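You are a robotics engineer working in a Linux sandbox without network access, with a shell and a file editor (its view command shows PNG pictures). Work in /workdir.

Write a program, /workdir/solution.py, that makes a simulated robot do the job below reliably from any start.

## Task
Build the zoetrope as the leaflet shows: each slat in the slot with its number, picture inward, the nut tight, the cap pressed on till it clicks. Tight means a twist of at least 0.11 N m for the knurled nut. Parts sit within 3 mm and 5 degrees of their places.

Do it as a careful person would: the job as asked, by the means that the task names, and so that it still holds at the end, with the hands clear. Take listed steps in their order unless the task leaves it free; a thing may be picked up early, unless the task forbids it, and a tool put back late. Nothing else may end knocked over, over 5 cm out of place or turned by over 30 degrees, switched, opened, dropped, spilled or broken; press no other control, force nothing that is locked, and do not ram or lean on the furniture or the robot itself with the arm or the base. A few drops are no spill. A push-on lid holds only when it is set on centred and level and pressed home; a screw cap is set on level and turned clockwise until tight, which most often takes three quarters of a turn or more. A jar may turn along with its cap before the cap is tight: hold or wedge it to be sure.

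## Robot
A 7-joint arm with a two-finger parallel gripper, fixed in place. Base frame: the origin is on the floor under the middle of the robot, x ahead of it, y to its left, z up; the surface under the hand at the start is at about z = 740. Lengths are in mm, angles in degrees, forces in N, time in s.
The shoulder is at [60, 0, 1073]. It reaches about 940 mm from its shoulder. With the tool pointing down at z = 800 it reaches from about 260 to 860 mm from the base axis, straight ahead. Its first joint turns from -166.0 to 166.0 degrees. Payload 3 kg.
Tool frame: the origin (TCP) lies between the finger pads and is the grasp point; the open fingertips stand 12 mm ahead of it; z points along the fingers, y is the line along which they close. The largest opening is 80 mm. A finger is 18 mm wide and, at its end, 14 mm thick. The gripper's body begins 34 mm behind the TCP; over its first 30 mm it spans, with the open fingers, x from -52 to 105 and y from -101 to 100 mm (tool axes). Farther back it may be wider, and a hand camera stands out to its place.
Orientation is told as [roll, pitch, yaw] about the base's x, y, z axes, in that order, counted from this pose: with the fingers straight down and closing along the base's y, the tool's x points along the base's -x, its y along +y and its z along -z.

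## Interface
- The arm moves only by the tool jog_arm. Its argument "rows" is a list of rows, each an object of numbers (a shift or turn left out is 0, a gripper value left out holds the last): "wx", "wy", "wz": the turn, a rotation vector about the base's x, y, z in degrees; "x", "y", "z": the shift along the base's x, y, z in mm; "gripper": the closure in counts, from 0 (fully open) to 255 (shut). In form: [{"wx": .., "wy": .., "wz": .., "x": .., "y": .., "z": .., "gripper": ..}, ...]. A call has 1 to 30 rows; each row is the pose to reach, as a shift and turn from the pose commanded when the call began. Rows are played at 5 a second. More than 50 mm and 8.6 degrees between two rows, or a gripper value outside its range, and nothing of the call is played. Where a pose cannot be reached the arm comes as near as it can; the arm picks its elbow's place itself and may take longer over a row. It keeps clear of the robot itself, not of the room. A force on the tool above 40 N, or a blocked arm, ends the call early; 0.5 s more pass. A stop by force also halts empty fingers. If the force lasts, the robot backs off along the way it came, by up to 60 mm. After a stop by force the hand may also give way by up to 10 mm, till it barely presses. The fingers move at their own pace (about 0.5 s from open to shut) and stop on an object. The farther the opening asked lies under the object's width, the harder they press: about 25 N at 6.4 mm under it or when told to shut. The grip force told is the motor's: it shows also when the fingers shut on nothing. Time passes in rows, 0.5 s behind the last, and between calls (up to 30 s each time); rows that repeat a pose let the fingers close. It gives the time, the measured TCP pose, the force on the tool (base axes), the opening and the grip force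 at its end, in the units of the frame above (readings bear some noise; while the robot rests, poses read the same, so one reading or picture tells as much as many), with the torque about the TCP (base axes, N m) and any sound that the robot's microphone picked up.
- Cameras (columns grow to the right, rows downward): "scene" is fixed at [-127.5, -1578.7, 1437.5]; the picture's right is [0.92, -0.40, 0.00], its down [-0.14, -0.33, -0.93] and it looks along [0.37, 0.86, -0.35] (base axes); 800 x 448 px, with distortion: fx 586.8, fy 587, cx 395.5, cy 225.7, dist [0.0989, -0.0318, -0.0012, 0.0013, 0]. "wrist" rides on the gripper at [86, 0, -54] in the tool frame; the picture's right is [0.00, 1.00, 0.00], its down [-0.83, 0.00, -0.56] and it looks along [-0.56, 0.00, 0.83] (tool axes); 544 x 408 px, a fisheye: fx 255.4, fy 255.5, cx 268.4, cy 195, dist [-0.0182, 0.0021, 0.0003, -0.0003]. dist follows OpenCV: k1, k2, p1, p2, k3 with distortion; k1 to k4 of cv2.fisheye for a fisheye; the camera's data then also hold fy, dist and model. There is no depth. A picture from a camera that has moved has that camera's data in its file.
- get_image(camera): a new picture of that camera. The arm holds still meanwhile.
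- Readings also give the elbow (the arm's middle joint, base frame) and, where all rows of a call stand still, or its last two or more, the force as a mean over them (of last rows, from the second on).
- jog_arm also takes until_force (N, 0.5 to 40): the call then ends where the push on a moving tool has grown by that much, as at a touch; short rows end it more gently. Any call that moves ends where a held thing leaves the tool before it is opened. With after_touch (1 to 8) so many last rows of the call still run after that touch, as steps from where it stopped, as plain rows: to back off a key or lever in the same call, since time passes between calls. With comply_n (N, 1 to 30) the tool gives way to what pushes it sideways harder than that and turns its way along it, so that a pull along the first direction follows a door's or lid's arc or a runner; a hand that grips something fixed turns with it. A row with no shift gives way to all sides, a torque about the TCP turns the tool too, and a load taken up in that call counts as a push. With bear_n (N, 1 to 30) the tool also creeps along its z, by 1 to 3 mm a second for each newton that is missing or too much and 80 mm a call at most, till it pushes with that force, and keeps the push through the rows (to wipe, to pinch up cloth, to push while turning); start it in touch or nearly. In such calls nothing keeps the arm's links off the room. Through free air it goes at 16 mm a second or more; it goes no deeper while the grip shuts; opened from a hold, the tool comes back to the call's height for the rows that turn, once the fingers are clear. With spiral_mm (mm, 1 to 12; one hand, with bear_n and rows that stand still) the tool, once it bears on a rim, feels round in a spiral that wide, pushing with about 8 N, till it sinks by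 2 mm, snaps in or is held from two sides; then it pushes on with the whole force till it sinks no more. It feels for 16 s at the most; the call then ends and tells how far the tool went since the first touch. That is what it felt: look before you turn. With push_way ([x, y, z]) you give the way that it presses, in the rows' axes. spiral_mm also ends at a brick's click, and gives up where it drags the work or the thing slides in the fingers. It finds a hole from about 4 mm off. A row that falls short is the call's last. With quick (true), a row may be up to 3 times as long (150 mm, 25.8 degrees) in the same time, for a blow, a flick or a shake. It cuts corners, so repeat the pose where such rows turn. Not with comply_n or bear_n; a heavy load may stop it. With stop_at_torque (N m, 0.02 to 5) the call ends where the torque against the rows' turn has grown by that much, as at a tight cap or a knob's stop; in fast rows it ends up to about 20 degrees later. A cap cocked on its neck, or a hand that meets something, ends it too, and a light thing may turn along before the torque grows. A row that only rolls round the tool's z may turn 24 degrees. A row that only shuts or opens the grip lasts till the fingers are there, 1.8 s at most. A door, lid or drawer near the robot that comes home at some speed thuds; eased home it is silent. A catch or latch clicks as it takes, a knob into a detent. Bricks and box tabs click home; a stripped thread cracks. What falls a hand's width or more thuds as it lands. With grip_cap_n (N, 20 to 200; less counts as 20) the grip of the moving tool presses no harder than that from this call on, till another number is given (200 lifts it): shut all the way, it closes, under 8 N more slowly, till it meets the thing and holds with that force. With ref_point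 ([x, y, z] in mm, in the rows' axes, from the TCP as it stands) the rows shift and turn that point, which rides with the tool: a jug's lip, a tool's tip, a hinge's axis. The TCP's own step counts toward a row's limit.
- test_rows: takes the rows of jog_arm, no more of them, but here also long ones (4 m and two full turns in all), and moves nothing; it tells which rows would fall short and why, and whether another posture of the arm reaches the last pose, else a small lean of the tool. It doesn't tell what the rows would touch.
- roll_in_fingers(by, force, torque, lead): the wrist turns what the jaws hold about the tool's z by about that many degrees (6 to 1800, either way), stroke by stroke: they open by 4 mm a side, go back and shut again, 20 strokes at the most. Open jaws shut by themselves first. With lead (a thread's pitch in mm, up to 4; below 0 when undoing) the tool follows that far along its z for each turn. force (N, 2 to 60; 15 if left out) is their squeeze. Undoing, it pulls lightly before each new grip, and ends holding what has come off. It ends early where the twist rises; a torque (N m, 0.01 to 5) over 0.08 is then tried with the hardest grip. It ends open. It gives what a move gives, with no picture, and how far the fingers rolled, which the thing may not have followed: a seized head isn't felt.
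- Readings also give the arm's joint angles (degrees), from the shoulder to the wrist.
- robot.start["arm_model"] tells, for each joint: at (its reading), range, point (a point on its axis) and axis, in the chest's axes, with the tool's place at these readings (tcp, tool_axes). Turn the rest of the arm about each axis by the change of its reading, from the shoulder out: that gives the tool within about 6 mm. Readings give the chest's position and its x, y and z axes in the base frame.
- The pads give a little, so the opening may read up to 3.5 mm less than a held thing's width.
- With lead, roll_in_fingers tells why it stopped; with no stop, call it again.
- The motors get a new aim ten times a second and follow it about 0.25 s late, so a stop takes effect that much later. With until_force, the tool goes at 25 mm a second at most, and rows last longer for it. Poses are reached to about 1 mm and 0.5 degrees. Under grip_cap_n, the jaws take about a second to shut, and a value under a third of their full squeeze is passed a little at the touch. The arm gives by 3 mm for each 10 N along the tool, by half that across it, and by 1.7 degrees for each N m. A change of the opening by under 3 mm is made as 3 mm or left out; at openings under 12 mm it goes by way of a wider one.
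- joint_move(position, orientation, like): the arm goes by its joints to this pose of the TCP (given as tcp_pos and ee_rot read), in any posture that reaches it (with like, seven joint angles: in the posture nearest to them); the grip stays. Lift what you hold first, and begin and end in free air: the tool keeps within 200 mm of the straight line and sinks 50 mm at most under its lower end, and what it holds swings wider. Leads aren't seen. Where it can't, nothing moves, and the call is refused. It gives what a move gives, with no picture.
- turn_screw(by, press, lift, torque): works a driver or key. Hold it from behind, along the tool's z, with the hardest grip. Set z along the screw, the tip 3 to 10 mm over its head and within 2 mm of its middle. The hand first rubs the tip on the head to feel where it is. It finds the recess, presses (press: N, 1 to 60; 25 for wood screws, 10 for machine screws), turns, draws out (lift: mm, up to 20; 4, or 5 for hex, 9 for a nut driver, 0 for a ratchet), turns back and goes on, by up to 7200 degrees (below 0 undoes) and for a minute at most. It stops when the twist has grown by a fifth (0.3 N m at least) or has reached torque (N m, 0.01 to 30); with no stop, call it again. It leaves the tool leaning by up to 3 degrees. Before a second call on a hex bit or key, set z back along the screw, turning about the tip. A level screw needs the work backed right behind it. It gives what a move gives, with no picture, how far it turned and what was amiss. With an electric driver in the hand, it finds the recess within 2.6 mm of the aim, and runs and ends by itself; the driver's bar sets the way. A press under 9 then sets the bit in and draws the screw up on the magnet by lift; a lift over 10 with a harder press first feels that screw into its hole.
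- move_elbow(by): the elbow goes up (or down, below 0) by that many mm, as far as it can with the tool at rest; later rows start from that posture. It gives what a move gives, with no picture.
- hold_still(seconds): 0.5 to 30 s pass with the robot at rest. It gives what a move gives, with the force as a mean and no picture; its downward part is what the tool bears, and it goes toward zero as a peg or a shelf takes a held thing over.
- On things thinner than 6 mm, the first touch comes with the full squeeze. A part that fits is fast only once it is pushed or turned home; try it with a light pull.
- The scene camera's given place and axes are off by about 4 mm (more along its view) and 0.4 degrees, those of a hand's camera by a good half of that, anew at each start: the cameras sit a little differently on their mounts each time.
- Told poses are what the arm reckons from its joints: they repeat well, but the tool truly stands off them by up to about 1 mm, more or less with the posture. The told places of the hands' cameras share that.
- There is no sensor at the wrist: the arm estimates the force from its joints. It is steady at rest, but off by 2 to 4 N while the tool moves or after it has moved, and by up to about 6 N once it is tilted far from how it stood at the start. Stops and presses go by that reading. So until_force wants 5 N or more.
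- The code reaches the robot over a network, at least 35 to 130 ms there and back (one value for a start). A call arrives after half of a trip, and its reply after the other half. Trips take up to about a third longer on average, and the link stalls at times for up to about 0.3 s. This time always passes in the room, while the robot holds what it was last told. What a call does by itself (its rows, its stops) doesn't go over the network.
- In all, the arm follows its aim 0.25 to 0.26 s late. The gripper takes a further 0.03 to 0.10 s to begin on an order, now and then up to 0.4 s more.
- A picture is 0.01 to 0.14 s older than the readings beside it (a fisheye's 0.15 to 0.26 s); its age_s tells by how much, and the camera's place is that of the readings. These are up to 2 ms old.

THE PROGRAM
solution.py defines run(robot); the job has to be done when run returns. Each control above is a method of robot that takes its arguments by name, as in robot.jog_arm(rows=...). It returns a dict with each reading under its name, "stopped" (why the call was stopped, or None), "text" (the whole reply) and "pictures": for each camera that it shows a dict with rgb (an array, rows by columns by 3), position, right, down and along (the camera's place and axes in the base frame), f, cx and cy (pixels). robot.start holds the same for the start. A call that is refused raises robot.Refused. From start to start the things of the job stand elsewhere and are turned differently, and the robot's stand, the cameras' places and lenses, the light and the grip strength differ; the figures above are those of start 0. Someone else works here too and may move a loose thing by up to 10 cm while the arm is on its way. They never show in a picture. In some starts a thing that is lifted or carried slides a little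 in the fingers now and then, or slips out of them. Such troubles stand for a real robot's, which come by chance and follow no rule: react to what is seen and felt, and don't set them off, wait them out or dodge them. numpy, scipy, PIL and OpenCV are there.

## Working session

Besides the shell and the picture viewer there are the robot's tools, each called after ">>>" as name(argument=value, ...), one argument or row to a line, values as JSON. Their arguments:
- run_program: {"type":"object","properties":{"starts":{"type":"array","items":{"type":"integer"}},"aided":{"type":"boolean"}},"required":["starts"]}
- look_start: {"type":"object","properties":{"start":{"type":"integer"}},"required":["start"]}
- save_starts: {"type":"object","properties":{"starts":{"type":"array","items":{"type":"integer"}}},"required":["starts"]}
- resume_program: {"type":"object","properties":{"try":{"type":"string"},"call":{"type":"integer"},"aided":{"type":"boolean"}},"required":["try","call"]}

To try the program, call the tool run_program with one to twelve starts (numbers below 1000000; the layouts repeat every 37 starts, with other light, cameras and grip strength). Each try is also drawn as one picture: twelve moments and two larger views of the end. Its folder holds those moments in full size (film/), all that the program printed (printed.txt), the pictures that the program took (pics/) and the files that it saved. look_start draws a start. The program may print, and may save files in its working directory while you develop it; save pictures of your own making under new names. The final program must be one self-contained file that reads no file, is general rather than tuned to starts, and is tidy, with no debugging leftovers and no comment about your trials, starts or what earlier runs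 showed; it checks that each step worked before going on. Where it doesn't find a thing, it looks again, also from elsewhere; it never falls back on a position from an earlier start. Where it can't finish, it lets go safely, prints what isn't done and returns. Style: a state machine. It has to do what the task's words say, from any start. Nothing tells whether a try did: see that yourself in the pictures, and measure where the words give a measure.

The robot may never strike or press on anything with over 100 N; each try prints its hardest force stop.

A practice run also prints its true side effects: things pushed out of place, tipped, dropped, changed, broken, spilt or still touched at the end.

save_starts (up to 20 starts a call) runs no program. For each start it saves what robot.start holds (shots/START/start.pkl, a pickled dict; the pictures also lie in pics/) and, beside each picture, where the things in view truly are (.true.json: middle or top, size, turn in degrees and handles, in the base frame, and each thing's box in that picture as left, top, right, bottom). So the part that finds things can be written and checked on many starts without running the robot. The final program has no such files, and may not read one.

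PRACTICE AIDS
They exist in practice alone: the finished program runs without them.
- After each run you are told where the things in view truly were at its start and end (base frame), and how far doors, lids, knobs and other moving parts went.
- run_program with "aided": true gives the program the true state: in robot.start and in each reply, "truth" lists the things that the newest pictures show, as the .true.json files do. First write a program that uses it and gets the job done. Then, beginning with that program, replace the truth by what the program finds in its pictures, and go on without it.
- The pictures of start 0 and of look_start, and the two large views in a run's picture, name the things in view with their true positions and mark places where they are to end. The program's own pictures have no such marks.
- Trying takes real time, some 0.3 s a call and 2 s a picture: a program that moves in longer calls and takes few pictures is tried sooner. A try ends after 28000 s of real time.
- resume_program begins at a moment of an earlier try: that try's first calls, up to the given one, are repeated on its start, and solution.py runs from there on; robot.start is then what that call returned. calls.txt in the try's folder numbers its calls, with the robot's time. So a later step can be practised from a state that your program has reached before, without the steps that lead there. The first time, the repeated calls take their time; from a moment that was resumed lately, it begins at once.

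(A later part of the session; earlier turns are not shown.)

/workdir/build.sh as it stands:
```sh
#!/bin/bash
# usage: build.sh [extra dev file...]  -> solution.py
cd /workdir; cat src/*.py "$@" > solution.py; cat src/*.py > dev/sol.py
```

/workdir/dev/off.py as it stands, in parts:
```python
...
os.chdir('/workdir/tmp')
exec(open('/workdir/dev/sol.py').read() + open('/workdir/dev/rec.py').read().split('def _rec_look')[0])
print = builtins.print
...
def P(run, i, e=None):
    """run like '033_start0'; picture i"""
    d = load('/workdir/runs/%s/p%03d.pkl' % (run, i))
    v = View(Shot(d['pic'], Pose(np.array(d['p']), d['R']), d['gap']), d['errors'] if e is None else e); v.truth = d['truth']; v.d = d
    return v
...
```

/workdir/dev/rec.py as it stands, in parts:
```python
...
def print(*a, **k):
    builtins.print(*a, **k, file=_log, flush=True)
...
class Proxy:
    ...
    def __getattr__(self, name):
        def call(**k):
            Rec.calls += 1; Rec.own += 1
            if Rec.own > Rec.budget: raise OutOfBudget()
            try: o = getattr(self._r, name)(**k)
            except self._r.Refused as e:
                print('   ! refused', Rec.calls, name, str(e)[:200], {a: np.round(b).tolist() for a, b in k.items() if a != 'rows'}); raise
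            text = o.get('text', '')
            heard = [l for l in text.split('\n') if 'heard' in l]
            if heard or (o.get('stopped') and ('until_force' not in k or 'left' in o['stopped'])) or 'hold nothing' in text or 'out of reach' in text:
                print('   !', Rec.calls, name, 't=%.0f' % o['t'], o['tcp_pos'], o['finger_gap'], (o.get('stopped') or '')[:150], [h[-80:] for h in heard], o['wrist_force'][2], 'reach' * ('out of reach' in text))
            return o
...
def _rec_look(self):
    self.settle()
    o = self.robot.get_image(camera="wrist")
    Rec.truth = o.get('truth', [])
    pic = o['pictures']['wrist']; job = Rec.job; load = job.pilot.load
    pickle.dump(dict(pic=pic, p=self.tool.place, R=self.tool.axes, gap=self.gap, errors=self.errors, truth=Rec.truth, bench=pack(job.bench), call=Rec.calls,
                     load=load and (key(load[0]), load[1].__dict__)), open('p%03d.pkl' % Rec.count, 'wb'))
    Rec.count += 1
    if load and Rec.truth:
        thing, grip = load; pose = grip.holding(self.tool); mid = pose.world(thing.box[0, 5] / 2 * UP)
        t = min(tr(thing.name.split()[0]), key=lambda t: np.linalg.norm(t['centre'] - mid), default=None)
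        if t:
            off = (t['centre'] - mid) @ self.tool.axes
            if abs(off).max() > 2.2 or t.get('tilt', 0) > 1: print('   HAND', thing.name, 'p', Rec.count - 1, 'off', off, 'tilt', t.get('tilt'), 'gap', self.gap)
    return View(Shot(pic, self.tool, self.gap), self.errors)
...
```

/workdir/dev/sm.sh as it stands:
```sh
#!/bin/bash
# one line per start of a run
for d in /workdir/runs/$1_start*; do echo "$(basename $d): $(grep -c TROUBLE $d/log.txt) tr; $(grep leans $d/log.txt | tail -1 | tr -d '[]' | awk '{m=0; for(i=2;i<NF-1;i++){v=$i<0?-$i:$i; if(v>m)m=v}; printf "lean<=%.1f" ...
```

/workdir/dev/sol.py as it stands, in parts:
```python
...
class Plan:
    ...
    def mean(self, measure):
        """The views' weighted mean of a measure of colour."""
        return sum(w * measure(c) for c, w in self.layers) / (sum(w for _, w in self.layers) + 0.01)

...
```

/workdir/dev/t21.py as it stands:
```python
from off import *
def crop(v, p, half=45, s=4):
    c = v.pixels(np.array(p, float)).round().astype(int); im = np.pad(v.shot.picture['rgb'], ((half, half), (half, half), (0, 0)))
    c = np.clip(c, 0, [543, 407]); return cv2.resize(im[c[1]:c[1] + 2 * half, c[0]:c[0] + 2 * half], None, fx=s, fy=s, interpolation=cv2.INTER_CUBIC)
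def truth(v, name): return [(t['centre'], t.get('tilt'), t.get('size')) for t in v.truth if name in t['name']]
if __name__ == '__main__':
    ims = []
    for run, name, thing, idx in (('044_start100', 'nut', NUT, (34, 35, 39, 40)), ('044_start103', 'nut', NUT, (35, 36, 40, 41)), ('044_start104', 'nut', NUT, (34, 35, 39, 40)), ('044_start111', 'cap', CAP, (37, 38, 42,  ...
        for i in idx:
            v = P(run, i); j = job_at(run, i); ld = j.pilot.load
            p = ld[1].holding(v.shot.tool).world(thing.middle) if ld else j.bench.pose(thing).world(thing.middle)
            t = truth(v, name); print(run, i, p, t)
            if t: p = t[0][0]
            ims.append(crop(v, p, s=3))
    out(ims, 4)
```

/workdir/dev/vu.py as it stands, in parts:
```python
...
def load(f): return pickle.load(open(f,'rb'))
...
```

>>> run_program(
  starts=[160,164,166,172,173,174,175,176,177,178,179,180],
  aided=true,
)

```text
start 160: the program ran to its end; ended at 1169 s after 707 calls; force stops 0; side effects: none; picture: runs/059_start160/film.png
truly, at the start (base frame, mm): iron foot middle [375.0, 322.0, 809.0], turned 73.0 degrees; wooden column middle [108.0, 622.0, 758.0], turned 71.0 degrees; slotted drum disk middle [223.0, 470.0, 757.0], turned -45.0 degrees; nylon collar middle [674.0, 43.0, 744.0], turned 22.0 degrees; picture slat middle [622.0, 345.0, 794.0], turned -46.0 degrees; picture slat middle [326.0, 676.0, 794.0], turned -43.0 degrees; picture slat middle [695.0, 270.0, 794.0], turned -46.0 degrees; picture slat middle [402.0, 605.0, 794.0], turned -43.0 degrees; picture slat middle [479.0, 535.0, 794.0], turned -43.0 degrees; picture slat middle [768.0, 196.0, 794.0], turned -46.0 degrees; picture slat middle [288.0, 712.0, 794.0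], turned -43.0 degrees; picture slat middle [658.0, 307.0, 794.0], turned -46.0 degrees; picture slat middle [440.0, 570.0, 794.0], turned -43.0 degrees; picture slat middle [731.0, 233.0, 794.0], turned -46.0 degrees; picture slat middle [364.0, 641.0, 794.0], turned -43.0 degrees; picture slat middle [585.0, 382.0, 794.0], turned -46.0 degrees
truly, at the end (base frame, mm): iron foot middle [375.0, 322.0, 809.0], turned 69.0 degrees; slotted drum disk middle [374.0, 322.0, 825.0], turned -51.0 degrees; nylon collar middle [374.0, 322.0, 846.0], turned 17.0 degrees; picture slat middle [443.0, 378.0, 862.0], turned -51.0 degrees; picture slat middle [461.0, 336.0, 862.0], turned -81.0 degrees; picture slat middle [457.0, 291.0, 862.0], turned -111.0 degrees; picture slat middle [388.0, 235.0, 862.0], turned -171.0 degrees; picture slat middle [343.0, 240.0, 862.0], turned 159.0 degrees; picture slat middle [306.0, 267.0, 862.0], turned 129.0 degrees; picture slat middle [287.0, 309.0, 862.0], turned 99.0 degrees; picture slat middle [292.0, 354.0, 862.0], turned 69.0 degrees; picture slat middle [319.0, 391.0, 862.0], turned 39.0 degrees; picture slat middle [361.0, 409.0, 862.0], turned 9.0 degrees; picture slat middle [406.0, 405.0, 862.0], turned -21.0 degrees; rim hoop middle [374.0, 323.0, 907.0], turned -25.0 degrees; knurled nut middle [375.0, 322.0, 859.0], turned -80.0 degrees

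start 164: the program ran to its end; ended at 1122 s after 688 calls; force stops 0; side effects: none; picture: runs/059_start164/film.png
truly, at the start (base frame, mm): iron foot middle [375.0, -71.0, 809.0], turned -120.0 degrees; wooden column middle [601.0, 341.0, 758.0], turned -117.0 degrees; thrust bearing middle [425.0, 327.0, 745.0], turned 10.0 degrees; slotted drum disk middle [374.0, 167.0, 757.0], turned 176.0 degrees; nylon collar middle [772.0, -437.0, 744.0], turned 106.0 degrees; picture slat middle [563.0, -315.0, 794.0], turned -91.0 degrees; picture slat middle [596.0, 211.0, 794.0], turned -90.0 degrees; picture slat middle [561.0, -419.0, 794.0], turned -91.0 degrees; picture slat middle [596.0, 107.0, 794.0], turned -90.0 degrees; picture slat middle [596.0, 3.0, 794.0], turned -90.0 degrees; picture slat middle [559.0, -523.0, 794.0], turned -91.0 degrees; picture slat middle [596.0, 263.0, 794.0], turned -90.0 degrees; picture slat middle [562.0, -367.0, 794.0], turned -91.0 degrees; picture slat middle [596.0, 55.0, 794.0], turned -90.0 degrees; picture slat middle [560.0, -471.0, 794.0], turned -91.0 degrees; picture slat middle [596.0, 159.0, 794.0], turned -90.0 degrees
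truly, at the end (base frame, mm): iron foot middle [374.0, -71.0, 809.0], turned -123.0 degrees; slotted drum disk middle [375.0, -71.0, 825.0], turned -47.0 degrees; nylon collar middle [375.0, -71.0, 846.0], turned -30.0 degrees; picture slat middle [439.0, -11.0, 862.0], turned -47.0 degrees; picture slat middle [460.0, -51.0, 862.0], turned -77.0 degrees; picture slat middle [459.0, -97.0, 862.0], turned -107.0 degrees; picture slat middle [434.0, -136.0, 862.0], turned -137.0 degrees; picture slat middle [394.0, -157.0, 862.0], turned -167.0 degrees; picture slat middle [310.0, -131.0, 862.0], turned 133.0 degrees; picture slat middle [289.0, -90.0, 862.0], turned 103.0 degrees; picture slat middle [290.0, -45.0, 862.0], turned 73.0 degrees; picture slat middle [315.0, -6.0, 862.0], turned 43.0 degrees; picture slat middle [355.0, 15.0, 862.0], turned 12.0 degrees; picture slat middle [401.0, 13.0, 862.0], turned -17.0 degrees; rim hoop middle [374.0, -71.0, 907.0], turned -143.0 degrees; knurled nut middle [374.0, -71.0, 859.0], turned -41.0 degrees

start 166: the program ran to its end; ended at 1256 s after 811 calls; force stops 1, the hardest at 40 N; side effects: none; picture: runs/059_start166/film.png
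truly, at the start (base frame, mm): iron foot middle [406.0, 477.0, 809.0], turned -58.0 degrees; wooden column middle [-37.0, 676.0, 758.0], turned 179.0 degrees; slotted drum disk middle [109.0, 568.0, 757.0], turned 54.0 degrees; picture slat middle [614.0, 346.0, 794.0], turned -37.0 degrees; picture slat middle [173.0, 750.0, 794.0], turned -48.0 degrees; picture slat middle [697.0, 283.0, 794.0], turned -37.0 degrees; picture slat middle [242.0, 673.0, 794.0], turned -48.0 degrees; picture slat middle [312.0, 595.0, 794.0], turned -48.0 degrees; picture slat middle [780.0, 221.0, 794.0], turned -37.0 degrees; picture slat middle [138.0, 789.0, 794.0], turned -48.0 degrees; picture slat middle [656.0, 315.0, 794.0], turned -37.0 degrees; picture slat middle [277.0, 634.0, 794.0], turned -48.0 degrees; picture slat middle [739.0, 252.0, 794.0], turned -37.0 degrees; picture slat middle [208.0, 712.0, 794.0], turned -48.0 degrees; picture slat middle [573.0, 378.0, 794.0], turned -37.0 degrees; rim hoop middle [455.0, 231.0, 747.0], turned -43.0 degrees
truly, at the end (base frame, mm): iron foot middle [406.0, 477.0, 809.0], turned -60.0 degrees; slotted drum disk middle [406.0, 477.0, 825.0], turned -3.0 degrees; nylon collar middle [406.0, 477.0, 846.0], turned -89.0 degrees; picture slat middle [410.0, 565.0, 862.0], turned -3.0 degrees; picture slat middle [453.0, 551.0, 862.0], turned -33.0 degrees; picture slat middle [484.0, 517.0, 862.0], turned -63.0 degrees; picture slat middle [494.0, 473.0, 862.0], turned -93.0 degrees; picture slat middle [446.0, 399.0, 862.0], turned -153.0 degrees; picture slat middle [402.0, 389.0, 862.0], turned 177.0 degrees; picture slat middle [358.0, 403.0, 862.0], turned 147.0 degrees; picture slat middle [328.0, 437.0, 862.0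], turned 118.0 degrees; picture slat middle [318.0, 481.0, 862.0], turned 87.0 degrees; picture slat middle [332.0, 525.0, 862.0], turned 57.0 degrees; picture slat middle [366.0, 555.0, 862.0], turned 27.0 degrees; rim hoop middle [406.0, 478.0, 907.0], turned -176.0 degrees; knurled nut middle [406.0, 477.0, 859.0], turned -93.0 degrees

start 172: the program ran to its end; ended at 1518 s after 905 calls; force stops 0; side effects: none; picture: runs/059_start172/film.png
truly, at the start (base frame, mm): iron foot middle [644.0, -103.0, 809.0], turned 83.0 degrees; wooden column middle [869.0, 351.0, 758.0], turned 1.0 degrees; thrust bearing middle [608.0, 298.0, 745.0], turned 89.0 degrees; slotted drum disk middle [544.0, 139.0, 757.0], turned 7.0 degrees; picture slat middle [739.0, -276.0, 794.0], turned -89.0 degrees; picture slat middle [723.0, 227.0, 794.0], turned -86.0 degrees; picture slat middle [740.0, -380.0, 794.0], turned -89.0 degrees; picture slat middle [729.0, 123.0, 794.0], turned -86.0 degrees; picture slat middle [736.0, 19.0, 794.0], turned -86.0 degrees; picture slat middle [741.0, -484.0, 794.0], turned -89.0 degrees; picture slat middle [720.0, 279.0, 794.0], turned -86.0 degrees; picture slat middle [740.0, -328.0, 794.0], turned -89.0 degrees; picture slat middle [733.0, 71.0, 794.0], turned -86.0 degrees; picture slat middle [741.0, -432.0, 794.0], turned -89.0 degrees; picture slat middle [726.0, 175.0, 794.0], turned -86.0 degrees; picture slat middle [738.0, -224.0, 794.0], turned -89.0 degrees
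truly, at the end (base frame, mm): iron foot middle [644.0, -103.0, 809.0], turned 82.0 degrees; slotted drum disk middle [644.0, -103.0, 825.0], turned -46.0 degrees; nylon collar middle [644.0, -103.0, 846.0], turned -178.0 degrees; picture slat middle [707.0, -42.0, 862.0], turned -46.0 degrees; picture slat middle [729.0, -82.0, 862.0], turned -76.0 degrees; picture slat middle [728.0, -127.0, 862.0], turned -106.0 degrees; picture slat middle [705.0, -166.0, 862.0], turned -136.0 degrees; picture slat middle [665.0, -188.0, 862.0], turned -166.0 degrees; picture slat middle [580.0, -163.0, 862.0], turned 133.0 degrees; picture slat middle [559.0, -123.0, 862.0], turned 104.0 degrees; picture slat middle [560.0, -77.0, 862.0], turned 73.0 degrees; picture slat middle [583.0, -39.0, 862.0], turned 43.0 degrees; picture slat middle [623.0, -17.0, 862.0], turned 13.0 degrees; picture slat middle [669.0, -18.0, 862.0], turned -17.0 degrees; rim hoop middle [645.0, -102.0, 907.0], turned 39.0 degrees; knurled nut middle [644.0, -103.0, 859.0], turned 178.0 degrees

start 173: the program ran to its end; ended at 1113 s after 685 calls; force stops 2, the hardest at 40 N; side effects: none; picture: runs/059_start173/film.png
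truly, at the start (base frame, mm): iron foot middle [271.0, 264.0, 809.0], turned 26.0 degrees; wooden column middle [-59.0, 651.0, 758.0], turned -131.0 degrees; thrust bearing middle [80.0, 669.0, 745.0], turned 165.0 degrees; slotted drum disk middle [176.0, 498.0, 757.0], turned 133.0 degrees; picture slat middle [510.0, 403.0, 794.0], turned -50.0 degrees; picture slat middle [201.0, 703.0, 794.0], turned -39.0 degrees; picture slat middle [577.0, 324.0, 794.0], turned -50.0 degrees; picture slat middle [281.0, 637.0, 794.0], turned -39.0 degrees; picture slat middle [362.0, 572.0, 794.0], turned -39.0 degrees; picture slat middle [644.0, 244.0, 794.0], turned -50.0 degrees; picture slat middle [160.0, 736.0, 794.0], turned -39.0 degrees; picture slat middle [543.0, 364.0, 794.0], turned -50.0 degrees; picture slat middle [321.0, 605.0, 794.0], turned -39.0 degrees; picture slat middle [610.0, 284.0, 794.0], turned -50.0 degrees; picture slat middle [241.0, 670.0, 794.0], turned -39.0 degrees; picture slat middle [476.0, 443.0, 794.0], turned -50.0 degrees
truly, at the end (base frame, mm): iron foot middle [272.0, 264.0, 809.0], turned 25.0 degrees; slotted drum disk middle [272.0, 264.0, 825.0], turned 75.0 degrees; nylon collar middle [272.0, 264.0, 846.0], turned 8.0 degrees; picture slat middle [187.0, 287.0, 862.0], turned 75.0 degrees; picture slat middle [211.0, 327.0, 862.0], turned 45.0 degrees; picture slat middle [250.0, 349.0, 862.0], turned 15.0 degrees; picture slat middle [295.0, 349.0, 862.0], turned -15.0 degrees; picture slat middle [335.0, 326.0, 862.0], turned -45.0 degrees; picture slat middle [357.0, 287.0, 862.0], turned -76.0 degrees; picture slat middle [357.0, 241.0, 862.0], turned -106.0 degrees; picture slat middle [295.0, 179.0, 862.0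], turned -166.0 degrees; picture slat middle [249.0, 179.0, 862.0], turned 164.0 degrees; picture slat middle [210.0, 203.0, 862.0], turned 135.0 degrees; picture slat middle [187.0, 242.0, 862.0], turned 104.0 degrees; rim hoop middle [272.0, 264.0, 907.0], turned -45.0 degrees; knurled nut middle [272.0, 264.0, 859.0], turned 67.0 degrees

start 174: the program ran to its end; ended at 1511 s after 898 calls; force stops 2, the hardest at 46 N; side effects: none; picture: runs/059_start174/film.png
truly, at the start (base frame, mm): iron foot middle [388.0, 279.0, 809.0], turned -177.0 degrees; wooden column middle [79.0, 555.0, 758.0], turned -131.0 degrees; thrust bearing middle [-5.0, 532.0, 745.0], turned -145.0 degrees; slotted drum disk middle [187.0, 428.0, 757.0], turned 35.0 degrees; nylon collar middle [648.0, 153.0, 744.0], turned 33.0 degrees; picture slat middle [679.0, 231.0, 794.0], turned -39.0 degrees; picture slat middle [246.0, 639.0, 794.0], turned -47.0 degrees; picture slat middle [760.0, 165.0, 794.0], turned -39.0 degrees; picture slat middle [316.0, 563.0, 794.0], turned -47.0 degrees; picture slat middle [387.0, 487.0, 794.0], turned -47.0 degrees; picture slat middle [840.0, 99.0, 794.0], turned -39.0 degrees; picture slat middle [210.0, 678.0, 794.0], turned -47.0 degrees; picture slat middle [720.0, 198.0, 794.0], turned -39.0 degrees; picture slat middle [351.0, 525.0, 794.0], turned -47.0 degrees; picture slat middle [800.0, 132.0, 794.0], turned -39.0 degrees; picture slat middle [281.0, 601.0, 794.0], turned -47.0 degrees
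truly, at the end (base frame, mm): iron foot middle [387.0, 279.0, 809.0], turned -179.0 degrees; slotted drum disk middle [387.0, 279.0, 825.0], turned 26.0 degrees; nylon collar middle [387.0, 279.0, 846.0], turned 59.0 degrees; picture slat middle [348.0, 358.0, 862.0], turned 26.0 degrees; picture slat middle [393.0, 367.0, 862.0], turned -4.0 degrees; picture slat middle [436.0, 352.0, 862.0], turned -34.0 degrees; picture slat middle [466.0, 317.0, 862.0], turned -64.0 degrees; picture slat middle [475.0, 273.0, 862.0], turned -94.0 degrees; picture slat middle [460.0, 230.0, 862.0], turned -124.0 degrees; picture slat middle [381.0, 191.0, 862.0], turned 177.0 degrees; picture slat middle [338.0, 206.0, 862.0], turned 146.0 degrees; picture slat middle [308.0, 241.0, 862.0], turned 116.0 degrees; picture slat middle [299.0, 285.0, 862.0], turned 86.0 degrees; picture slat middle [314.0, 329.0, 862.0], turned 56.0 degrees; rim hoop middle [387.0, 279.0, 907.0], turned 38.0 degrees; knurled nut middle [387.0, 279.0, 859.0], turned 53.0 degrees

start 175: the program ran to its end; ended at 1271 s after 796 calls; force stops 0; side effects: none; picture: runs/059_start175/film.png
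truly, at the start (base frame, mm): iron foot middle [335.0, 355.0, 809.0], turned -147.0 degrees; wooden column middle [21.0, 637.0, 758.0], turned -109.0 degrees; thrust bearing middle [387.0, 791.0, 745.0], turned -50.0 degrees; slotted drum disk middle [216.0, 524.0, 757.0], turned -48.0 degrees; nylon collar middle [685.0, 77.0, 744.0], turned 88.0 degrees; picture slat middle [589.0, 320.0, 794.0], turned -40.0 degrees; picture slat middle [212.0, 742.0, 794.0], turned -45.0 degrees; picture slat middle [668.0, 253.0, 794.0], turned -40.0 degrees; picture slat middle [285.0, 668.0, 794.0], turned -45.0 degrees; picture slat middle [359.0, 595.0, 794.0], turned -45.0 degrees; picture slat middle [748.0, 186.0, 794.0], turned -40.0 degrees; picture slat middle [175.0, 779.0, 794.0], turned -45.0 degrees; picture slat middle [628.0, 286.0, 794.0], turned -40.0 degrees; picture slat middle [322.0, 632.0, 794.0], turned -45.0 degrees; picture slat middle [708.0, 219.0, 794.0], turned -40.0 degrees; picture slat middle [248.0, 705.0, 794.0], turned -45.0 degrees
truly, at the end (base frame, mm): iron foot middle [335.0, 355.0, 809.0], turned -148.0 degrees; slotted drum disk middle [335.0, 355.0, 825.0], turned -47.0 degrees; nylon collar middle [335.0, 355.0, 846.0], turned 16.0 degrees; picture slat middle [400.0, 414.0, 862.0], turned -47.0 degrees; picture slat middle [420.0, 374.0, 862.0], turned -77.0 degrees; picture slat middle [418.0, 328.0, 862.0], turned -107.0 degrees; picture slat middle [394.0, 290.0, 862.0], turned -137.0 degrees; picture slat middle [354.0, 269.0, 862.0], turned -167.0 degrees; picture slat middle [308.0, 271.0, 862.0], turned 163.0 degrees; picture slat middle [270.0, 296.0, 862.0], turned 133.0 degrees; picture slat middle [249.0, 336.0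, 862.0], turned 103.0 degrees; picture slat middle [251.0, 381.0, 862.0], turned 73.0 degrees; picture slat middle [276.0, 420.0, 862.0], turned 43.0 degrees; picture slat middle [316.0, 440.0, 862.0], turned 13.0 degrees; picture slat middle [361.0, 438.0, 862.0], turned -17.0 degrees; rim hoop middle [335.0, 354.0, 907.0], turned 50.0 degrees

start 176: the program ran to its end; ended at 1393 s after 887 calls; force stops 0; side effects: none; picture: runs/059_start176/film.png
truly, at the start (base frame, mm): iron foot middle [400.0, -101.0, 809.0], turned -98.0 degrees; wooden column middle [401.0, 309.0, 758.0], turned 88.0 degrees; thrust bearing middle [466.0, 378.0, 745.0], turned -17.0 degrees; slotted drum disk middle [383.0, 141.0, 757.0], turned -94.0 degrees; nylon collar middle [387.0, -473.0, 744.0], turned -149.0 degrees; picture slat middle [610.0, -274.0, 794.0], turned -93.0 degrees; picture slat middle [549.0, 299.0, 794.0], turned -84.0 degrees; picture slat middle [604.0, -378.0, 794.0], turned -93.0 degrees; picture slat middle [561.0, 195.0, 794.0], turned -84.0 degrees; picture slat middle [572.0, 92.0, 794.0], turned -84.0 degrees; picture slat middle [598.0, -482.0, 794.0], turned -93.0 degrees; picture slat middle [543.0, 350.0, 794.0], turned -84.0 degrees; picture slat middle [607.0, -326.0, 794.0], turned -93.0 degrees; picture slat middle [566.0, 144.0, 794.0], turned -84.0 degrees; picture slat middle [601.0, -430.0, 794.0], turned -93.0 degrees; picture slat middle [555.0, 247.0, 794.0], turned -84.0 degrees
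truly, at the end (base frame, mm): iron foot middle [401.0, -99.0, 809.0], turned -101.0 degrees; slotted drum disk middle [401.0, -99.0, 825.0], turned 13.0 degrees; nylon collar middle [401.0, -99.0, 846.0], turned 86.0 degrees; picture slat middle [381.0, -14.0, 862.0], turned 13.0 degrees; picture slat middle [427.0, -15.0, 862.0], turned -17.0 degrees; picture slat middle [465.0, -39.0, 862.0], turned -47.0 degrees; picture slat middle [486.0, -79.0, 862.0], turned -77.0 degrees; picture slat middle [485.0, -124.0, 862.0], turned -107.0 degrees; picture slat middle [461.0, -163.0, 862.0], turned -137.0 degrees; picture slat middle [422.0, -184.0, 862.0], turned -167.0 degrees; picture slat middle [337.0, -160.0, 862.0], turned 133.0 degrees; picture slat middle [316.0, -120.0, 862.0], turned 103.0 degrees; picture slat middle [317.0, -74.0, 862.0], turned 73.0 degrees; picture slat middle [341.0, -35.0, 862.0], turned 43.0 degrees; rim hoop middle [400.0, -98.0, 907.0], turned -95.0 degrees; knurled nut middle [401.0, -99.0, 859.0], turned 102.0 degrees

start 177: the program ran to its end; ended at 1071 s after 666 calls; force stops 0; side effects: none; picture: runs/059_start177/film.png
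truly, at the start (base frame, mm): iron foot middle [351.0, 417.0, 809.0], turned 51.0 degrees; wooden column middle [308.0, 833.0, 758.0], turned 145.0 degrees; thrust bearing middle [205.0, 375.0, 745.0], turned 126.0 degrees; slotted drum disk middle [196.0, 592.0, 757.0], turned 133.0 degrees; picture slat middle [696.0, 366.0, 794.0], turned -51.0 degrees; picture slat middle [255.0, 756.0, 794.0], turned -47.0 degrees; picture slat middle [761.0, 285.0, 794.0], turned -51.0 degrees; picture slat middle [326.0, 680.0, 794.0], turned -47.0 degrees; picture slat middle [398.0, 604.0, 794.0], turned -47.0 degrees; picture slat middle [826.0, 204.0, 794.0], turned -51.0 degrees; picture slat middle [220.0, 793.0, 794.0], turned -47.0 degrees; picture slat middle [728.0, 325.0, 794.0], turned -51.0 degrees; picture slat middle [362.0, 642.0, 794.0], turned -47.0 degrees; picture slat middle [794.0, 244.0, 794.0], turned -51.0 degrees; picture slat middle [291.0, 718.0, 794.0], turned -47.0 degrees; picture slat middle [663.0, 406.0, 794.0], turned -51.0 degrees
truly, at the end (base frame, mm): iron foot middle [351.0, 417.0, 809.0], turned 51.0 degrees; slotted drum disk middle [351.0, 417.0, 825.0], turned 134.0 degrees; nylon collar middle [351.0, 417.0, 846.0], turned 50.0 degrees; picture slat middle [289.0, 355.0, 862.0], turned 134.0 degrees; picture slat middle [266.0, 395.0, 862.0], turned 105.0 degrees; picture slat middle [266.0, 440.0, 862.0], turned 74.0 degrees; picture slat middle [289.0, 480.0, 862.0], turned 44.0 degrees; picture slat middle [329.0, 502.0, 862.0], turned 14.0 degrees; picture slat middle [375.0, 502.0, 862.0], turned -16.0 degrees; picture slat middle [414.0, 478.0, 862.0], turned -45.0 degrees; picture slat middle [436.0, 439.0, 862.0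], turned -76.0 degrees; picture slat middle [436.0, 394.0, 862.0], turned -106.0 degrees; picture slat middle [413.0, 354.0, 862.0], turned -136.0 degrees; picture slat middle [373.0, 332.0, 862.0], turned -166.0 degrees; picture slat middle [328.0, 332.0, 862.0], turned 164.0 degrees; rim hoop middle [352.0, 417.0, 907.0], turned 156.0 degrees

start 178: the program ran to its end; ended at 1139 s after 714 calls; force stops 0; side effects: none; picture: runs/059_start178/film.png
truly, at the start (base frame, mm): iron foot middle [364.0, 269.0, 809.0], turned -33.0 degrees; wooden column middle [109.0, 574.0, 758.0], turned -135.0 degrees; thrust bearing middle [283.0, 739.0, 745.0], turned 165.0 degrees; slotted drum disk middle [190.0, 433.0, 757.0], turned -45.0 degrees; nylon collar middle [790.0, 335.0, 744.0], turned -109.0 degrees; picture slat middle [659.0, 244.0, 794.0], turned -49.0 degrees; picture slat middle [269.0, 595.0, 794.0], turned -46.0 degrees; picture slat middle [727.0, 166.0, 794.0], turned -49.0 degrees; picture slat middle [341.0, 520.0, 794.0], turned -46.0 degrees; picture slat middle [413.0, 445.0, 794.0], turned -46.0 degrees; picture slat middle [795.0, 87.0, 794.0], turned -49.0 degrees; picture slat middle [233.0, 633.0, 794.0], turned -46.0 degrees; picture slat middle [693.0, 205.0, 794.0], turned -49.0 degrees; picture slat middle [377.0, 483.0, 794.0], turned -46.0 degrees; picture slat middle [761.0, 126.0, 794.0], turned -49.0 degrees; picture slat middle [305.0, 558.0, 794.0], turned -46.0 degrees
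truly, at the end (base frame, mm): iron foot middle [365.0, 268.0, 809.0], turned -35.0 degrees; slotted drum disk middle [365.0, 268.0, 825.0], turned -47.0 degrees; nylon collar middle [365.0, 268.0, 846.0], turned -110.0 degrees; picture slat middle [429.0, 328.0, 862.0], turned -47.0 degrees; picture slat middle [450.0, 288.0, 862.0], turned -77.0 degrees; picture slat middle [449.0, 242.0, 862.0], turned -107.0 degrees; picture slat middle [425.0, 204.0, 862.0], turned -137.0 degrees; picture slat middle [384.0, 182.0, 862.0], turned -167.0 degrees; picture slat middle [339.0, 184.0, 862.0], turned 163.0 degrees; picture slat middle [300.0, 208.0, 862.0], turned 133.0 degrees; picture slat middle [279.0, 249.0, 862.0], turned 103.0 degrees; picture slat middle [281.0, 294.0, 862.0], turned 73.0 degrees; picture slat middle [305.0, 333.0, 862.0], turned 43.0 degrees; picture slat middle [345.0, 354.0, 862.0], turned 13.0 degrees; picture slat middle [391.0, 352.0, 862.0], turned -17.0 degrees; rim hoop middle [365.0, 268.0, 907.0], turned -22.0 degrees

start 179: the program ran to its end; ended at 1144 s after 713 calls; force stops 0; side effects: none; picture: runs/059_start179/film.png
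truly, at the start (base frame, mm): iron foot middle [405.0, 267.0, 809.0], turned 23.0 degrees; wooden column middle [86.0, 539.0, 758.0], turned -79.0 degrees; slotted drum disk middle [190.0, 401.0, 757.0], turned -45.0 degrees; nylon collar middle [675.0, -35.0, 744.0], turned -55.0 degrees; picture slat middle [688.0, 241.0, 794.0], turned -51.0 degrees; picture slat middle [198.0, 628.0, 794.0], turned -33.0 degrees; picture slat middle [753.0, 160.0, 794.0], turned -51.0 degrees; picture slat middle [285.0, 570.0, 794.0], turned -33.0 degrees; picture slat middle [371.0, 513.0, 794.0], turned -33.0 degrees; picture slat middle [819.0, 80.0, 794.0], turned -51.0 degrees; picture slat middle [155.0, 656.0, 794.0], turned -33.0 degrees; picture slat middle [720.0, 201.0, 794.0], turned -51.0 degrees; picture slat middle [328.0, 542.0, 794.0], turned -33.0 degrees; picture slat middle [786.0, 120.0, 794.0], turned -51.0 degrees; picture slat middle [241.0, 599.0, 794.0], turned -33.0 degrees; picture slat middle [655.0, 281.0, 794.0], turned -51.0 degrees
truly, at the end (base frame, mm): iron foot middle [405.0, 267.0, 809.0], turned 21.0 degrees; slotted drum disk middle [405.0, 267.0, 825.0], turned -45.0 degrees; nylon collar middle [405.0, 267.0, 846.0], turned -55.0 degrees; picture slat middle [467.0, 328.0, 862.0], turned -45.0 degrees; picture slat middle [489.0, 289.0, 862.0], turned -75.0 degrees; picture slat middle [489.0, 244.0, 862.0], turned -105.0 degrees; picture slat middle [467.0, 204.0, 862.0], turned -135.0 degrees; picture slat middle [382.0, 182.0, 862.0], turned 164.0 degrees; picture slat middle [342.0, 204.0, 862.0], turned 135.0 degrees; picture slat middle [320.0, 244.0, 862.0], turned 105.0 degrees; picture slat middle [320.0, 290.0,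 862.0], turned 75.0 degrees; picture slat middle [343.0, 329.0, 862.0], turned 44.0 degrees; picture slat middle [382.0, 352.0, 862.0], turned 14.0 degrees; picture slat middle [428.0, 352.0, 862.0], turned -16.0 degrees; rim hoop middle [405.0, 266.0, 907.0], turned -36.0 degrees; knurled nut middle [405.0, 267.0, 859.0], turned -38.0 degrees

start 180: the program ran to its end; ended at 1314 s after 822 calls; force stops 0; side effects: none; picture: runs/059_start180/film.png
truly, at the start (base frame, mm): iron foot middle [527.0, 321.0, 809.0], turned -19.0 degrees; wooden column middle [259.0, 705.0, 758.0], turned 174.0 degrees; slotted drum disk middle [326.0, 512.0, 757.0], turned 135.0 degrees; nylon collar middle [684.0, -57.0, 744.0], turned 149.0 degrees; picture slat middle [782.0, 246.0, 794.0], turned -49.0 degrees; picture slat middle [411.0, 645.0, 794.0], turned -47.0 degrees; picture slat middle [849.0, 167.0, 794.0], turned -49.0 degrees; picture slat middle [482.0, 569.0, 794.0], turned -47.0 degrees; picture slat middle [553.0, 492.0, 794.0], turned -47.0 degrees; picture slat middle [917.0, 88.0, 794.0], turned -49.0 degrees; picture slat middle [376.0, 683.0, 794.0], turned -47.0 degrees; picture slat middle [816.0, 207.0, 794.0], turned -49.0 degrees; picture slat middle [517.0, 531.0, 794.0], turned -47.0 degrees; picture slat middle [883.0, 128.0, 794.0], turned -49.0 degrees; picture slat middle [447.0, 607.0, 794.0], turned -47.0 degrees; picture slat middle [748.0, 286.0, 794.0], turned -49.0 degrees
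truly, at the end (base frame, mm): iron foot middle [527.0, 321.0, 809.0], turned -20.0 degrees; slotted drum disk middle [527.0, 321.0, 825.0], turned 133.0 degrees; nylon collar middle [527.0, 321.0, 846.0], turned 148.0 degrees; picture slat middle [463.0, 261.0, 862.0], turned 133.0 degrees; picture slat middle [441.0, 301.0, 862.0], turned 103.0 degrees; picture slat middle [443.0, 347.0, 862.0], turned 73.0 degrees; picture slat middle [466.0, 385.0, 862.0], turned 43.0 degrees; picture slat middle [507.0, 407.0, 862.0], turned 13.0 degrees; picture slat middle [552.0, 406.0, 862.0], turned -17.0 degrees; picture slat middle [591.0, 381.0, 862.0], turned -47.0 degrees; picture slat middle [613.0, 342.0, 862.0], turned -77.0 degrees; picture slat middle [611.0, 296.0, 862.0], turned -107.0 degrees; picture slat middle [587.0, 257.0, 862.0], turned -136.0 degrees; picture slat middle [502.0, 237.0, 862.0], turned 163.0 degrees; rim hoop middle [528.0, 321.0, 907.0], turned -109.0 degrees; knurled nut middle [527.0, 321.0, 859.0], turned -86.0 degrees
```

```bash
cd /workdir; dev/sm.sh 059 | cut -c1-120; for s in 166 173 174; do echo == $s; grep -B3 -A2 '   ! .*[Ff]orce' runs/059_start$s/log.txt | cut -c1-200; done
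```

```text
059_start160: 2 tr; lean<=0.5;    hoop [ 0.1 -0.5  0.6] tilt 0.5 share 0.81|END calls 707 done 19|
059_start164: 0 tr; lean<=1.2;    hoop [-0.8 -0.  -0.6] tilt 0.3 share 0.83|END calls 688 done 19|
059_start166: 5 tr; lean<=0.8;    hoop [0.6 0.1 0.3] tilt 0.4 share 0.87|END calls 811 done 19|
059_start172: 3 tr; lean<=0.8;    hoop [ 0.7 -0.1  0.4] tilt 0.3 share 0.89|END calls 905 done 19|
059_start173: 0 tr; lean<=1.2;    hoop [-0.2 -0.3  0.2] tilt 0.1 share 0.95|END calls 685 done 19|
059_start174: 5 tr; lean<=0.8;    hoop [ 0.7 -0.5  0.1] tilt 0.5 share 0.83|END calls 898 done 19|
059_start175: 1 tr; lean<=0.8;    hoop [ 0.4 -0.6  0.9] tilt 0.4 share 0.76|END calls 796 done 19|
059_start176: 2 tr; lean<=1.0;    hoop [-1.1  1.   0.1] tilt 0.3 share 0.94|END calls 887 done 19|
059_start177: 0 tr; lean<=0.5;    hoop [ 0.2 -0.   0.7] tilt 0.4 share 0.94|END calls 666 done 19|
059_start178: 2 tr; lean<=1.0;    hoop [-0.2 -0.5  0. ] tilt 0.1 share 0.83|END calls 714 done 19|
059_start179: 0 tr; lean<=0.8;    hoop [ 0.4 -0.6  0.2] tilt 0.3 share 0.88|END calls 713 done 19|
059_start180: 6 tr; lean<=1.0;    hoop [ 0.4 -0.5  0.4] tilt 0.4 share 0.81|END calls 822 done 19|
== 166
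   FOUND slat 4 rack [242. 672. 793.] tilt 0 true tilt 0 err [-1. -1. -1.]
   slow SEARCH 9
FETCH slat 4 t=740 p=70 c=431
   ! 443 jog_arm t=758 [243.0, 671.5, 833.3] 15.1 stopped in row 1: the force on the tool passed its limit at 40 N (the readings are from after the stop); the commanded pose is now the measured one []
  TROUBLE the fingers shut to 15.1 mm instead of 5.0 mm
RECOVER slat 4 t=758 p=71 c=443
== 173
== 174
THREAD cap t=705 p=64 c=346
   sink 7.3 of 12.0 [386.6 278.7 876.6] [2.2, 0.8, 2.5]
PRESS cap t=718 p=65 c=355
   ! 369 jog_arm t=734 [387.6, 279.6, 898.6] 0.0 stopped in row 3: the force on the tool passed its limit at 40 N (the readings are from after the stop); the commanded pose is now the measured one [] 
  TROUBLE the cap does not click
RECOVER cap t=735 p=66 c=370
PRESS cap t=740 p=66 c=373
   ! 386 jog_arm t=755 [388.5, 280.9, 899.1] 0.0 stopped in row 2: the force on the tool passed its limit at 46 N (the readings are from after the stop); the commanded pose is now the measured one ['h
FETCH slat 1 t=759 p=68 c=391
SEAT_SLAT slat 1 t=776 p=69 c=404
```

```bash
cd /workdir; grep -v '^FETCH\|^SEAT_SLAT\|hunt p' runs/059_start173/log.txt | cut -c1-140 | head -40; echo; sed -n '/SEAT_SLAT slat 4\|FETCH slat 4/,/FETCH slat 5/p' runs/059_start166/log.txt | grep -v 'hunt p' | cut -c1-170 | head -24
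```

```text
SURVEY None t=0 p=0 c=0
   slow SURVEY 18
THREAD column t=123 p=23 c=89
   HAND column p 23 off [-0.2  0.5 -2.9] tilt 1 gap 35.2
   sink 32.4 of 33.0 [271.8 263.7 849.4] [0.1, 0.3, 1.0]
THREAD bearing t=161 p=26 c=112
   HAND bearing p 26 off [-0.7  0.2 -2.6] tilt 0 gap 29.1
   sink 0.7 of 21.6 [271.8 263.8 849.4] [-1.0, -0.6, 1.8]
   sink 0.6 of 21.6 [272.5 264.  849.4] [-1.5, -1.6, 1.2]
   sink 21.0 of 21.6 [271.  263.6 849.4] [-1.2, -1.0, 6.7]
THREAD disk t=206 p=29 c=140
   HAND disk p 29 off [ 0.1  1.  -2.7] tilt 0 gap 31.9
THREAD collar t=245 p=32 c=163
   HAND collar p 32 off [-0.3  0.9 -3.1] tilt 0 gap 22.9
THREAD nut t=278 p=35 c=186
   sink 18.6 of 24.0 [271.9 263.6 874.4] [-1.7, -1.2, 1.5]
TIGHTEN nut t=289 p=36 c=193
   ! 198 roll_in_fingers t=438 [272.8, 262.8, 861.7] 39.6 the twist at the wrist rose to the torque asked for [] 1.2 
   twist True [0.13, 0.2, 0.3, 0.39, 0.52] grip 28.8
THREAD cap t=468 p=38 c=223
   sink 2.3 of 12.0 [272.2 263.7 874.4] [-1.1, -0.1, 1.7]
   sink 0.2 of 12.0 [269.  266.9 874.4] [-1.0, 0.0, 2.6]
   sink 7.7 of 12.0 [271.3 264.7 874.4] [-2.2, -1.8, 5.0]
PRESS cap t=492 p=39 c=238
   ! 252 jog_arm t=508 [273.3, 264.9, 898.1] 0.0  ['heard: snap'] 26.7 
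   HAND slat 1 p 42 off [-1.1 -0.9 -3.1] tilt 1 gap 5.0
   HAND slat 1 p 43 off [-0.  -0.3 -3.3] tilt 1 gap 5.0
   HAND slat 2 p 45 off [-0.5 -0.1 -3.1] tilt 0 gap 5.0
   HAND slat 2 p 46 off [-0.2 -0.9 -2.5] tilt 0 gap 5.0
   HAND slat 3 p 48 off [ 0.8  0.4 -3.3] tilt 0 gap 5.0
   HAND slat 3 p 49 off [-0.2  1.  -2.7] tilt 0 gap 5.0
   HAND slat 4 p 51 off [ 0.5 -0.  -3.5] tilt 0 gap 5.0
   HAND slat 4 p 52 off [ 0.7  0.  -3.4] tilt 0 gap 5.0
   HAND slat 5 p 54 off [ 0.1 -0.3 -3.5] tilt 0 gap 5.0
   HAND slat 5 p 55 off [ 0.9 -0.  -2.7] tilt 0 gap 5.0
   HAND slat 6 p 57 off [-0.8 -0.  -2.9] tilt 0 gap 5.0
   HAND slat 6 p 58 off [-0.9 -0.2 -2.4] tilt 0 gap 5.0
   HAND slat 7 p 60 off [-1.1  0.2 -3.1] tilt 0 gap 5.0
   HAND slat 7 p 61 off [-1.4  0.6 -2.3] tilt 0 gap 5.0
   HAND slat 8 p 63 off [-0.7  0.7 -3.2] tilt 0 gap 5.0

FETCH slat 4 t=672 p=60 c=384
   ! 398 jog_arm t=687 [243.5, 672.4, 857.4] 0.0 stopped in row 3: the held thing left the tool; the commanded pose is now the measured one [] -0.1 
  TROUBLE a move ended early: stopped in row 3: the held thing left the tool; the commanded pose is now the measured one
RECOVER slat 4 t=687 p=61 c=398
  TROUBLE a move ended early: stopped in row 3: the held thing left the tool; the commanded pose is now the measured one
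SEARCH slat 4 t=691 p=61 c=401
   confirm 0.65 [243. 673. 792.] tilt 1 true tilt 0 err [-0.  0. -2.]
   FOUND slat 4 rack [242. 672. 793.] tilt 0 true tilt 0 err [-1. -1. -1.]
   slow SEARCH 9
FETCH slat 4 t=740 p=70 c=431
   ! 443 jog_arm t=758 [243.0, 671.5, 833.3] 15.1 stopped in row 1: the force on the tool passed its limit at 40 N (the readings are from after the stop); the commanded p
  TROUBLE the fingers shut to 15.1 mm instead of 5.0 mm
RECOVER slat 4 t=758 p=71 c=443
FETCH slat 4 t=763 p=71 c=446
SEAT_SLAT slat 4 t=777 p=72 c=459
FETCH slat 5 t=795 p=74 c=472
```

```bash
cd /workdir/dev; timeout 300 python3 - <<'E'
from off import *
r=[]
for d in sorted(glob.glob('/workdir/runs/05[2-9]_start*')):
    fs=sorted(glob.glob(d+'/state_*.pkl'))
    if len(fs)>3:
        s=load(fs[2]); r.append((s['bench']['table'], d[-3:], s['errors']))
t=np.array([x[0] for x in r]); print(len(t), t.mean(), t.std(), np.sort(t).round(1))
for x in sorted(r,key=lambda x:x[0])[:4]+sorted(r,key=lambda x:x[0])[-2:]: print(x[1], round(x[0],1), x[2].round(1))
E
python3 - <<'E'
import re
p='/workdir/dev/rec.py'; s=open(p).read()
s=s.replace("('until_force' not in k or 'left' in o['stopped'])","('until_force' not in k or 'left' in o['stopped'] or 'limit' in o['stopped'])")
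s=s.replace("if abs(off).max() > 2.2 or t.get('tilt', 0) > 1:","if abs(off).max() > 4.5 or t.get('tilt', 0) > 2:")
open(p,'w').write(s)
E
ls /workdir/runs/059_start173/; sed -n 78,125p /workdir/runs/059_start173/calls.txt | tr '\n' ';'
```

```text
74 739.4640974669336 0.4683150589088219 [737.4 738.  738.7 738.7 738.8 738.9 738.9 739.  739.  739.  739.  739.  739.  739.  739.1 739.2 739.2 739.2 739.2 739.3 739.3 739.3 739.4 739.4 739.4 739.4 739.4 739.4
 739.4 739.4 739.5 739.5 739.5 739.5 739.5 739.5 739.5 739.5 739.6 739.6 739.6 739.6 739.6 739.6 739.6 739.6 739.6 739.6 739.7 739.7 739.7 739.7 739.7 739.7 739.7 739.7
 739.7 739.8 739.8 739.8 739.8 739.8 739.8 739.9 739.9 739.9 739.9 739.9 740.  740.  740.1 740.2 740.2 740.6]
173 737.4 [-0.4 -2.   2.7  0.1  0.   0.1 -0.5  0.7  0. ]
179 738.0 [-2.1 -1.3 -3.1  0.  -0.2 -0.  -0.7 -0.2  0. ]
135 738.7 [-1.1  0.2 -0.4 -0.1  0.2  0.1 -0.1 -0.8  0. ]
167 738.7 [ 0.8  0.7  1.7  0.1 -0.   0.1 -0.6 -0.5  0. ]
160 740.2 [ 0.5 -0.2 -1.   0.  -0.1 -0.  -0.5 -0.4  0. ]
114 740.6 [ 0.4  0.9 -3.3 -0.2  0.   0.1 -0.1 -0.5  0. ]
calls.txt
film
film.png
log.txt
p000.pkl
p001.pkl
p002.pkl
p003.pkl
p004.pkl
p005.pkl
p006.pkl
p007.pkl
p008.pkl
p009.pkl
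p010.pkl
p011.pkl
p012.pkl
p013.pkl
p014.pkl
p015.pkl
p016.pkl
p017.pkl
p018.pkl
p019.pkl
p020.pkl
p021.pkl
p022.pkl
p023.pkl
p024.pkl
p025.pkl
p026.pkl
p027.pkl
p028.pkl
p029.pkl
p030.pkl
p031.pkl
p032.pkl
p033.pkl
p034.pkl
p035.pkl
p036.pkl
p037.pkl
p038.pkl
p039.pkl
p040.pkl
p041.pkl
p042.pkl
p043.pkl
p044.pkl
p045.pkl
p046.pkl
p047.pkl
p048.pkl
p049.pkl
p050.pkl
p051.pkl
p052.pkl
p053.pkl
p054.pkl
p055.pkl
p056.pkl
p057.pkl
p058.pkl
p059.pkl
p060.pkl
p061.pkl
p062.pkl
p063.pkl
p064.pkl
p065.pkl
p066.pkl
p067.pkl
p068.pkl
p069.pkl
p070.pkl
p071.pkl
p072.pkl
p073.pkl
p074.pkl
p075.pkl
p076.pkl
p077.pkl
p078.pkl
p079.pkl
p080.pkl
p081.pkl
p082.pkl
p083.pkl
p084.pkl
p085.pkl
p086.pkl
p087.pkl
p088.pkl
p089.pkl
pics
printed.txt
solution.py
start.pkl
state_0000.pkl
state_0078.pkl
state_0089.pkl
state_0102.pkl
state_0112.pkl
state_0131.pkl
state_0140.pkl
state_0153.pkl
state_0163.pkl
state_0176.pkl
state_0186.pkl
state_0193.pkl
state_0213.pkl
state_0223.pkl
state_0238.pkl
state_0257.pkl
state_0270.pkl
state_0283.pkl
state_0297.pkl
state_0310.pkl
state_0324.pkl
state_0337.pkl
state_0351.pkl
state_0364.pkl
state_0378.pkl
state_0391.pkl
state_0405.pkl
state_0418.pkl
state_0432.pkl
state_0445.pkl
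state_0459.pkl
state_0473.pkl
state_0487.pkl
state_0500.pkl
state_0514.pkl
state_0528.pkl
state_0542.pkl
state_0555.pkl
state_0569.pkl
state_0583.pkl
state_0611.pkl
state_0632.pkl
state_0646.pkl
state_0654.pkl
state_0664.pkl
state_0677.pkl
78 90.7 s get_image;79 105.8 s jog_arm;80 109.0 s joint_move;81 112.1 s joint_move;82 115.2 s jog_arm;83 116.3 s hold_still;84 116.4 s get_image;85 117.5 s jog_arm;86 119.9 s jog_arm;87 120.8 s jog_arm;88 122.2 s jog_arm;89 123.4 s jog_arm;90 125.1 s jog_arm;91 129.5 s joint_move;92 130.3 s jog_arm;93 131.4 s hold_still;94 131.4 s get_image;95 132.7 s jog_arm;96 136.1 s jog_arm;97 137.2 s jog_arm;98 142.5 s jog_arm;99 143.8 s jog_arm;100 145.6 s jog_arm;101 146.7 s hold_still;102 146.8 s get_image;103 148.3 s jog_arm;104 151.1 s joint_move;105 152.7 s jog_arm;106 153.8 s hold_still;107 153.9 s get_image;108 154.9 s jog_arm;109 157.3 s jog_arm;110 158.3 s jog_arm;111 159.7 s jog_arm;112 160.8 s jog_arm;113 162.5 s jog_arm;114 165.2 s joint_move;115 165.9 s jog_arm;116 167.0 s hold_still;117 167.1 s get_image;118 168.3 s jog_arm;119 171.9 s jog_arm;120 173.1 s jog_arm;121 175.5 s jog_arm;122 176.7 s jog_arm;123 177.8 s jog_arm;124 180.3 s jog_arm;125 181.5 s jog_arm;
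```

```bash
cd /workdir/dev; timeout 300 python3 - <<'E'
from t21 import *
for i in (60,68,69,70,71):
    v=P('059_start166', i); print(i, v.d['call'], v.shot.tool.place, [(t['centre'],t['yaw'],t['tilt']) for t in v.truth if 'slat' in t['name'] and abs(t['centre'][0]-243)<12])
E
sed -n 436,460p ../runs/059_start166/calls.txt | tr '\n' ';'
```

```text
60 390 [174.6 612.  880.7] [([242.0, 673.0, 794.0], -48.0, 0)]
68 428 [312.6 667.6 941.9] [([243.0, 673.0, 794.0], -48.0, 0)]
69 431 [272.9 736.6 941.9] [([243.0, 673.0, 794.0], -48.0, 0)]
70 436 [174.7 612.3 880.8] [([243.0, 673.0, 794.0], -48.0, 0)]
71 451 [174.8 612.4 880.4] [([241.0, 672.0, 794.0], -48.0, 1)]
436 750.5 s get_image;437 751.5 s jog_arm;438 752.8 s joint_move;439 754.0 s jog_arm;440 754.7 s jog_arm;441 756.5 s jog_arm;442 757.4 s jog_arm;443 758.2 s jog_arm;444 760.2 s hold_still;445 761.6 s jog_arm;446 762.7 s jog_arm;447 764.2 s jog_arm;448 765.5 s joint_move;449 766.4 s jog_arm;450 767.4 s hold_still;451 767.5 s get_image;452 768.5 s jog_arm;453 769.8 s joint_move;454 771.0 s jog_arm;455 771.7 s jog_arm;456 773.4 s jog_arm;457 774.4 s jog_arm;458 775.7 s jog_arm;459 776.9 s jog_arm;460 778.6 s jog_arm;
```

```bash
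cd /workdir; ./build.sh dev/rec.py
```

```text
(no output)
```

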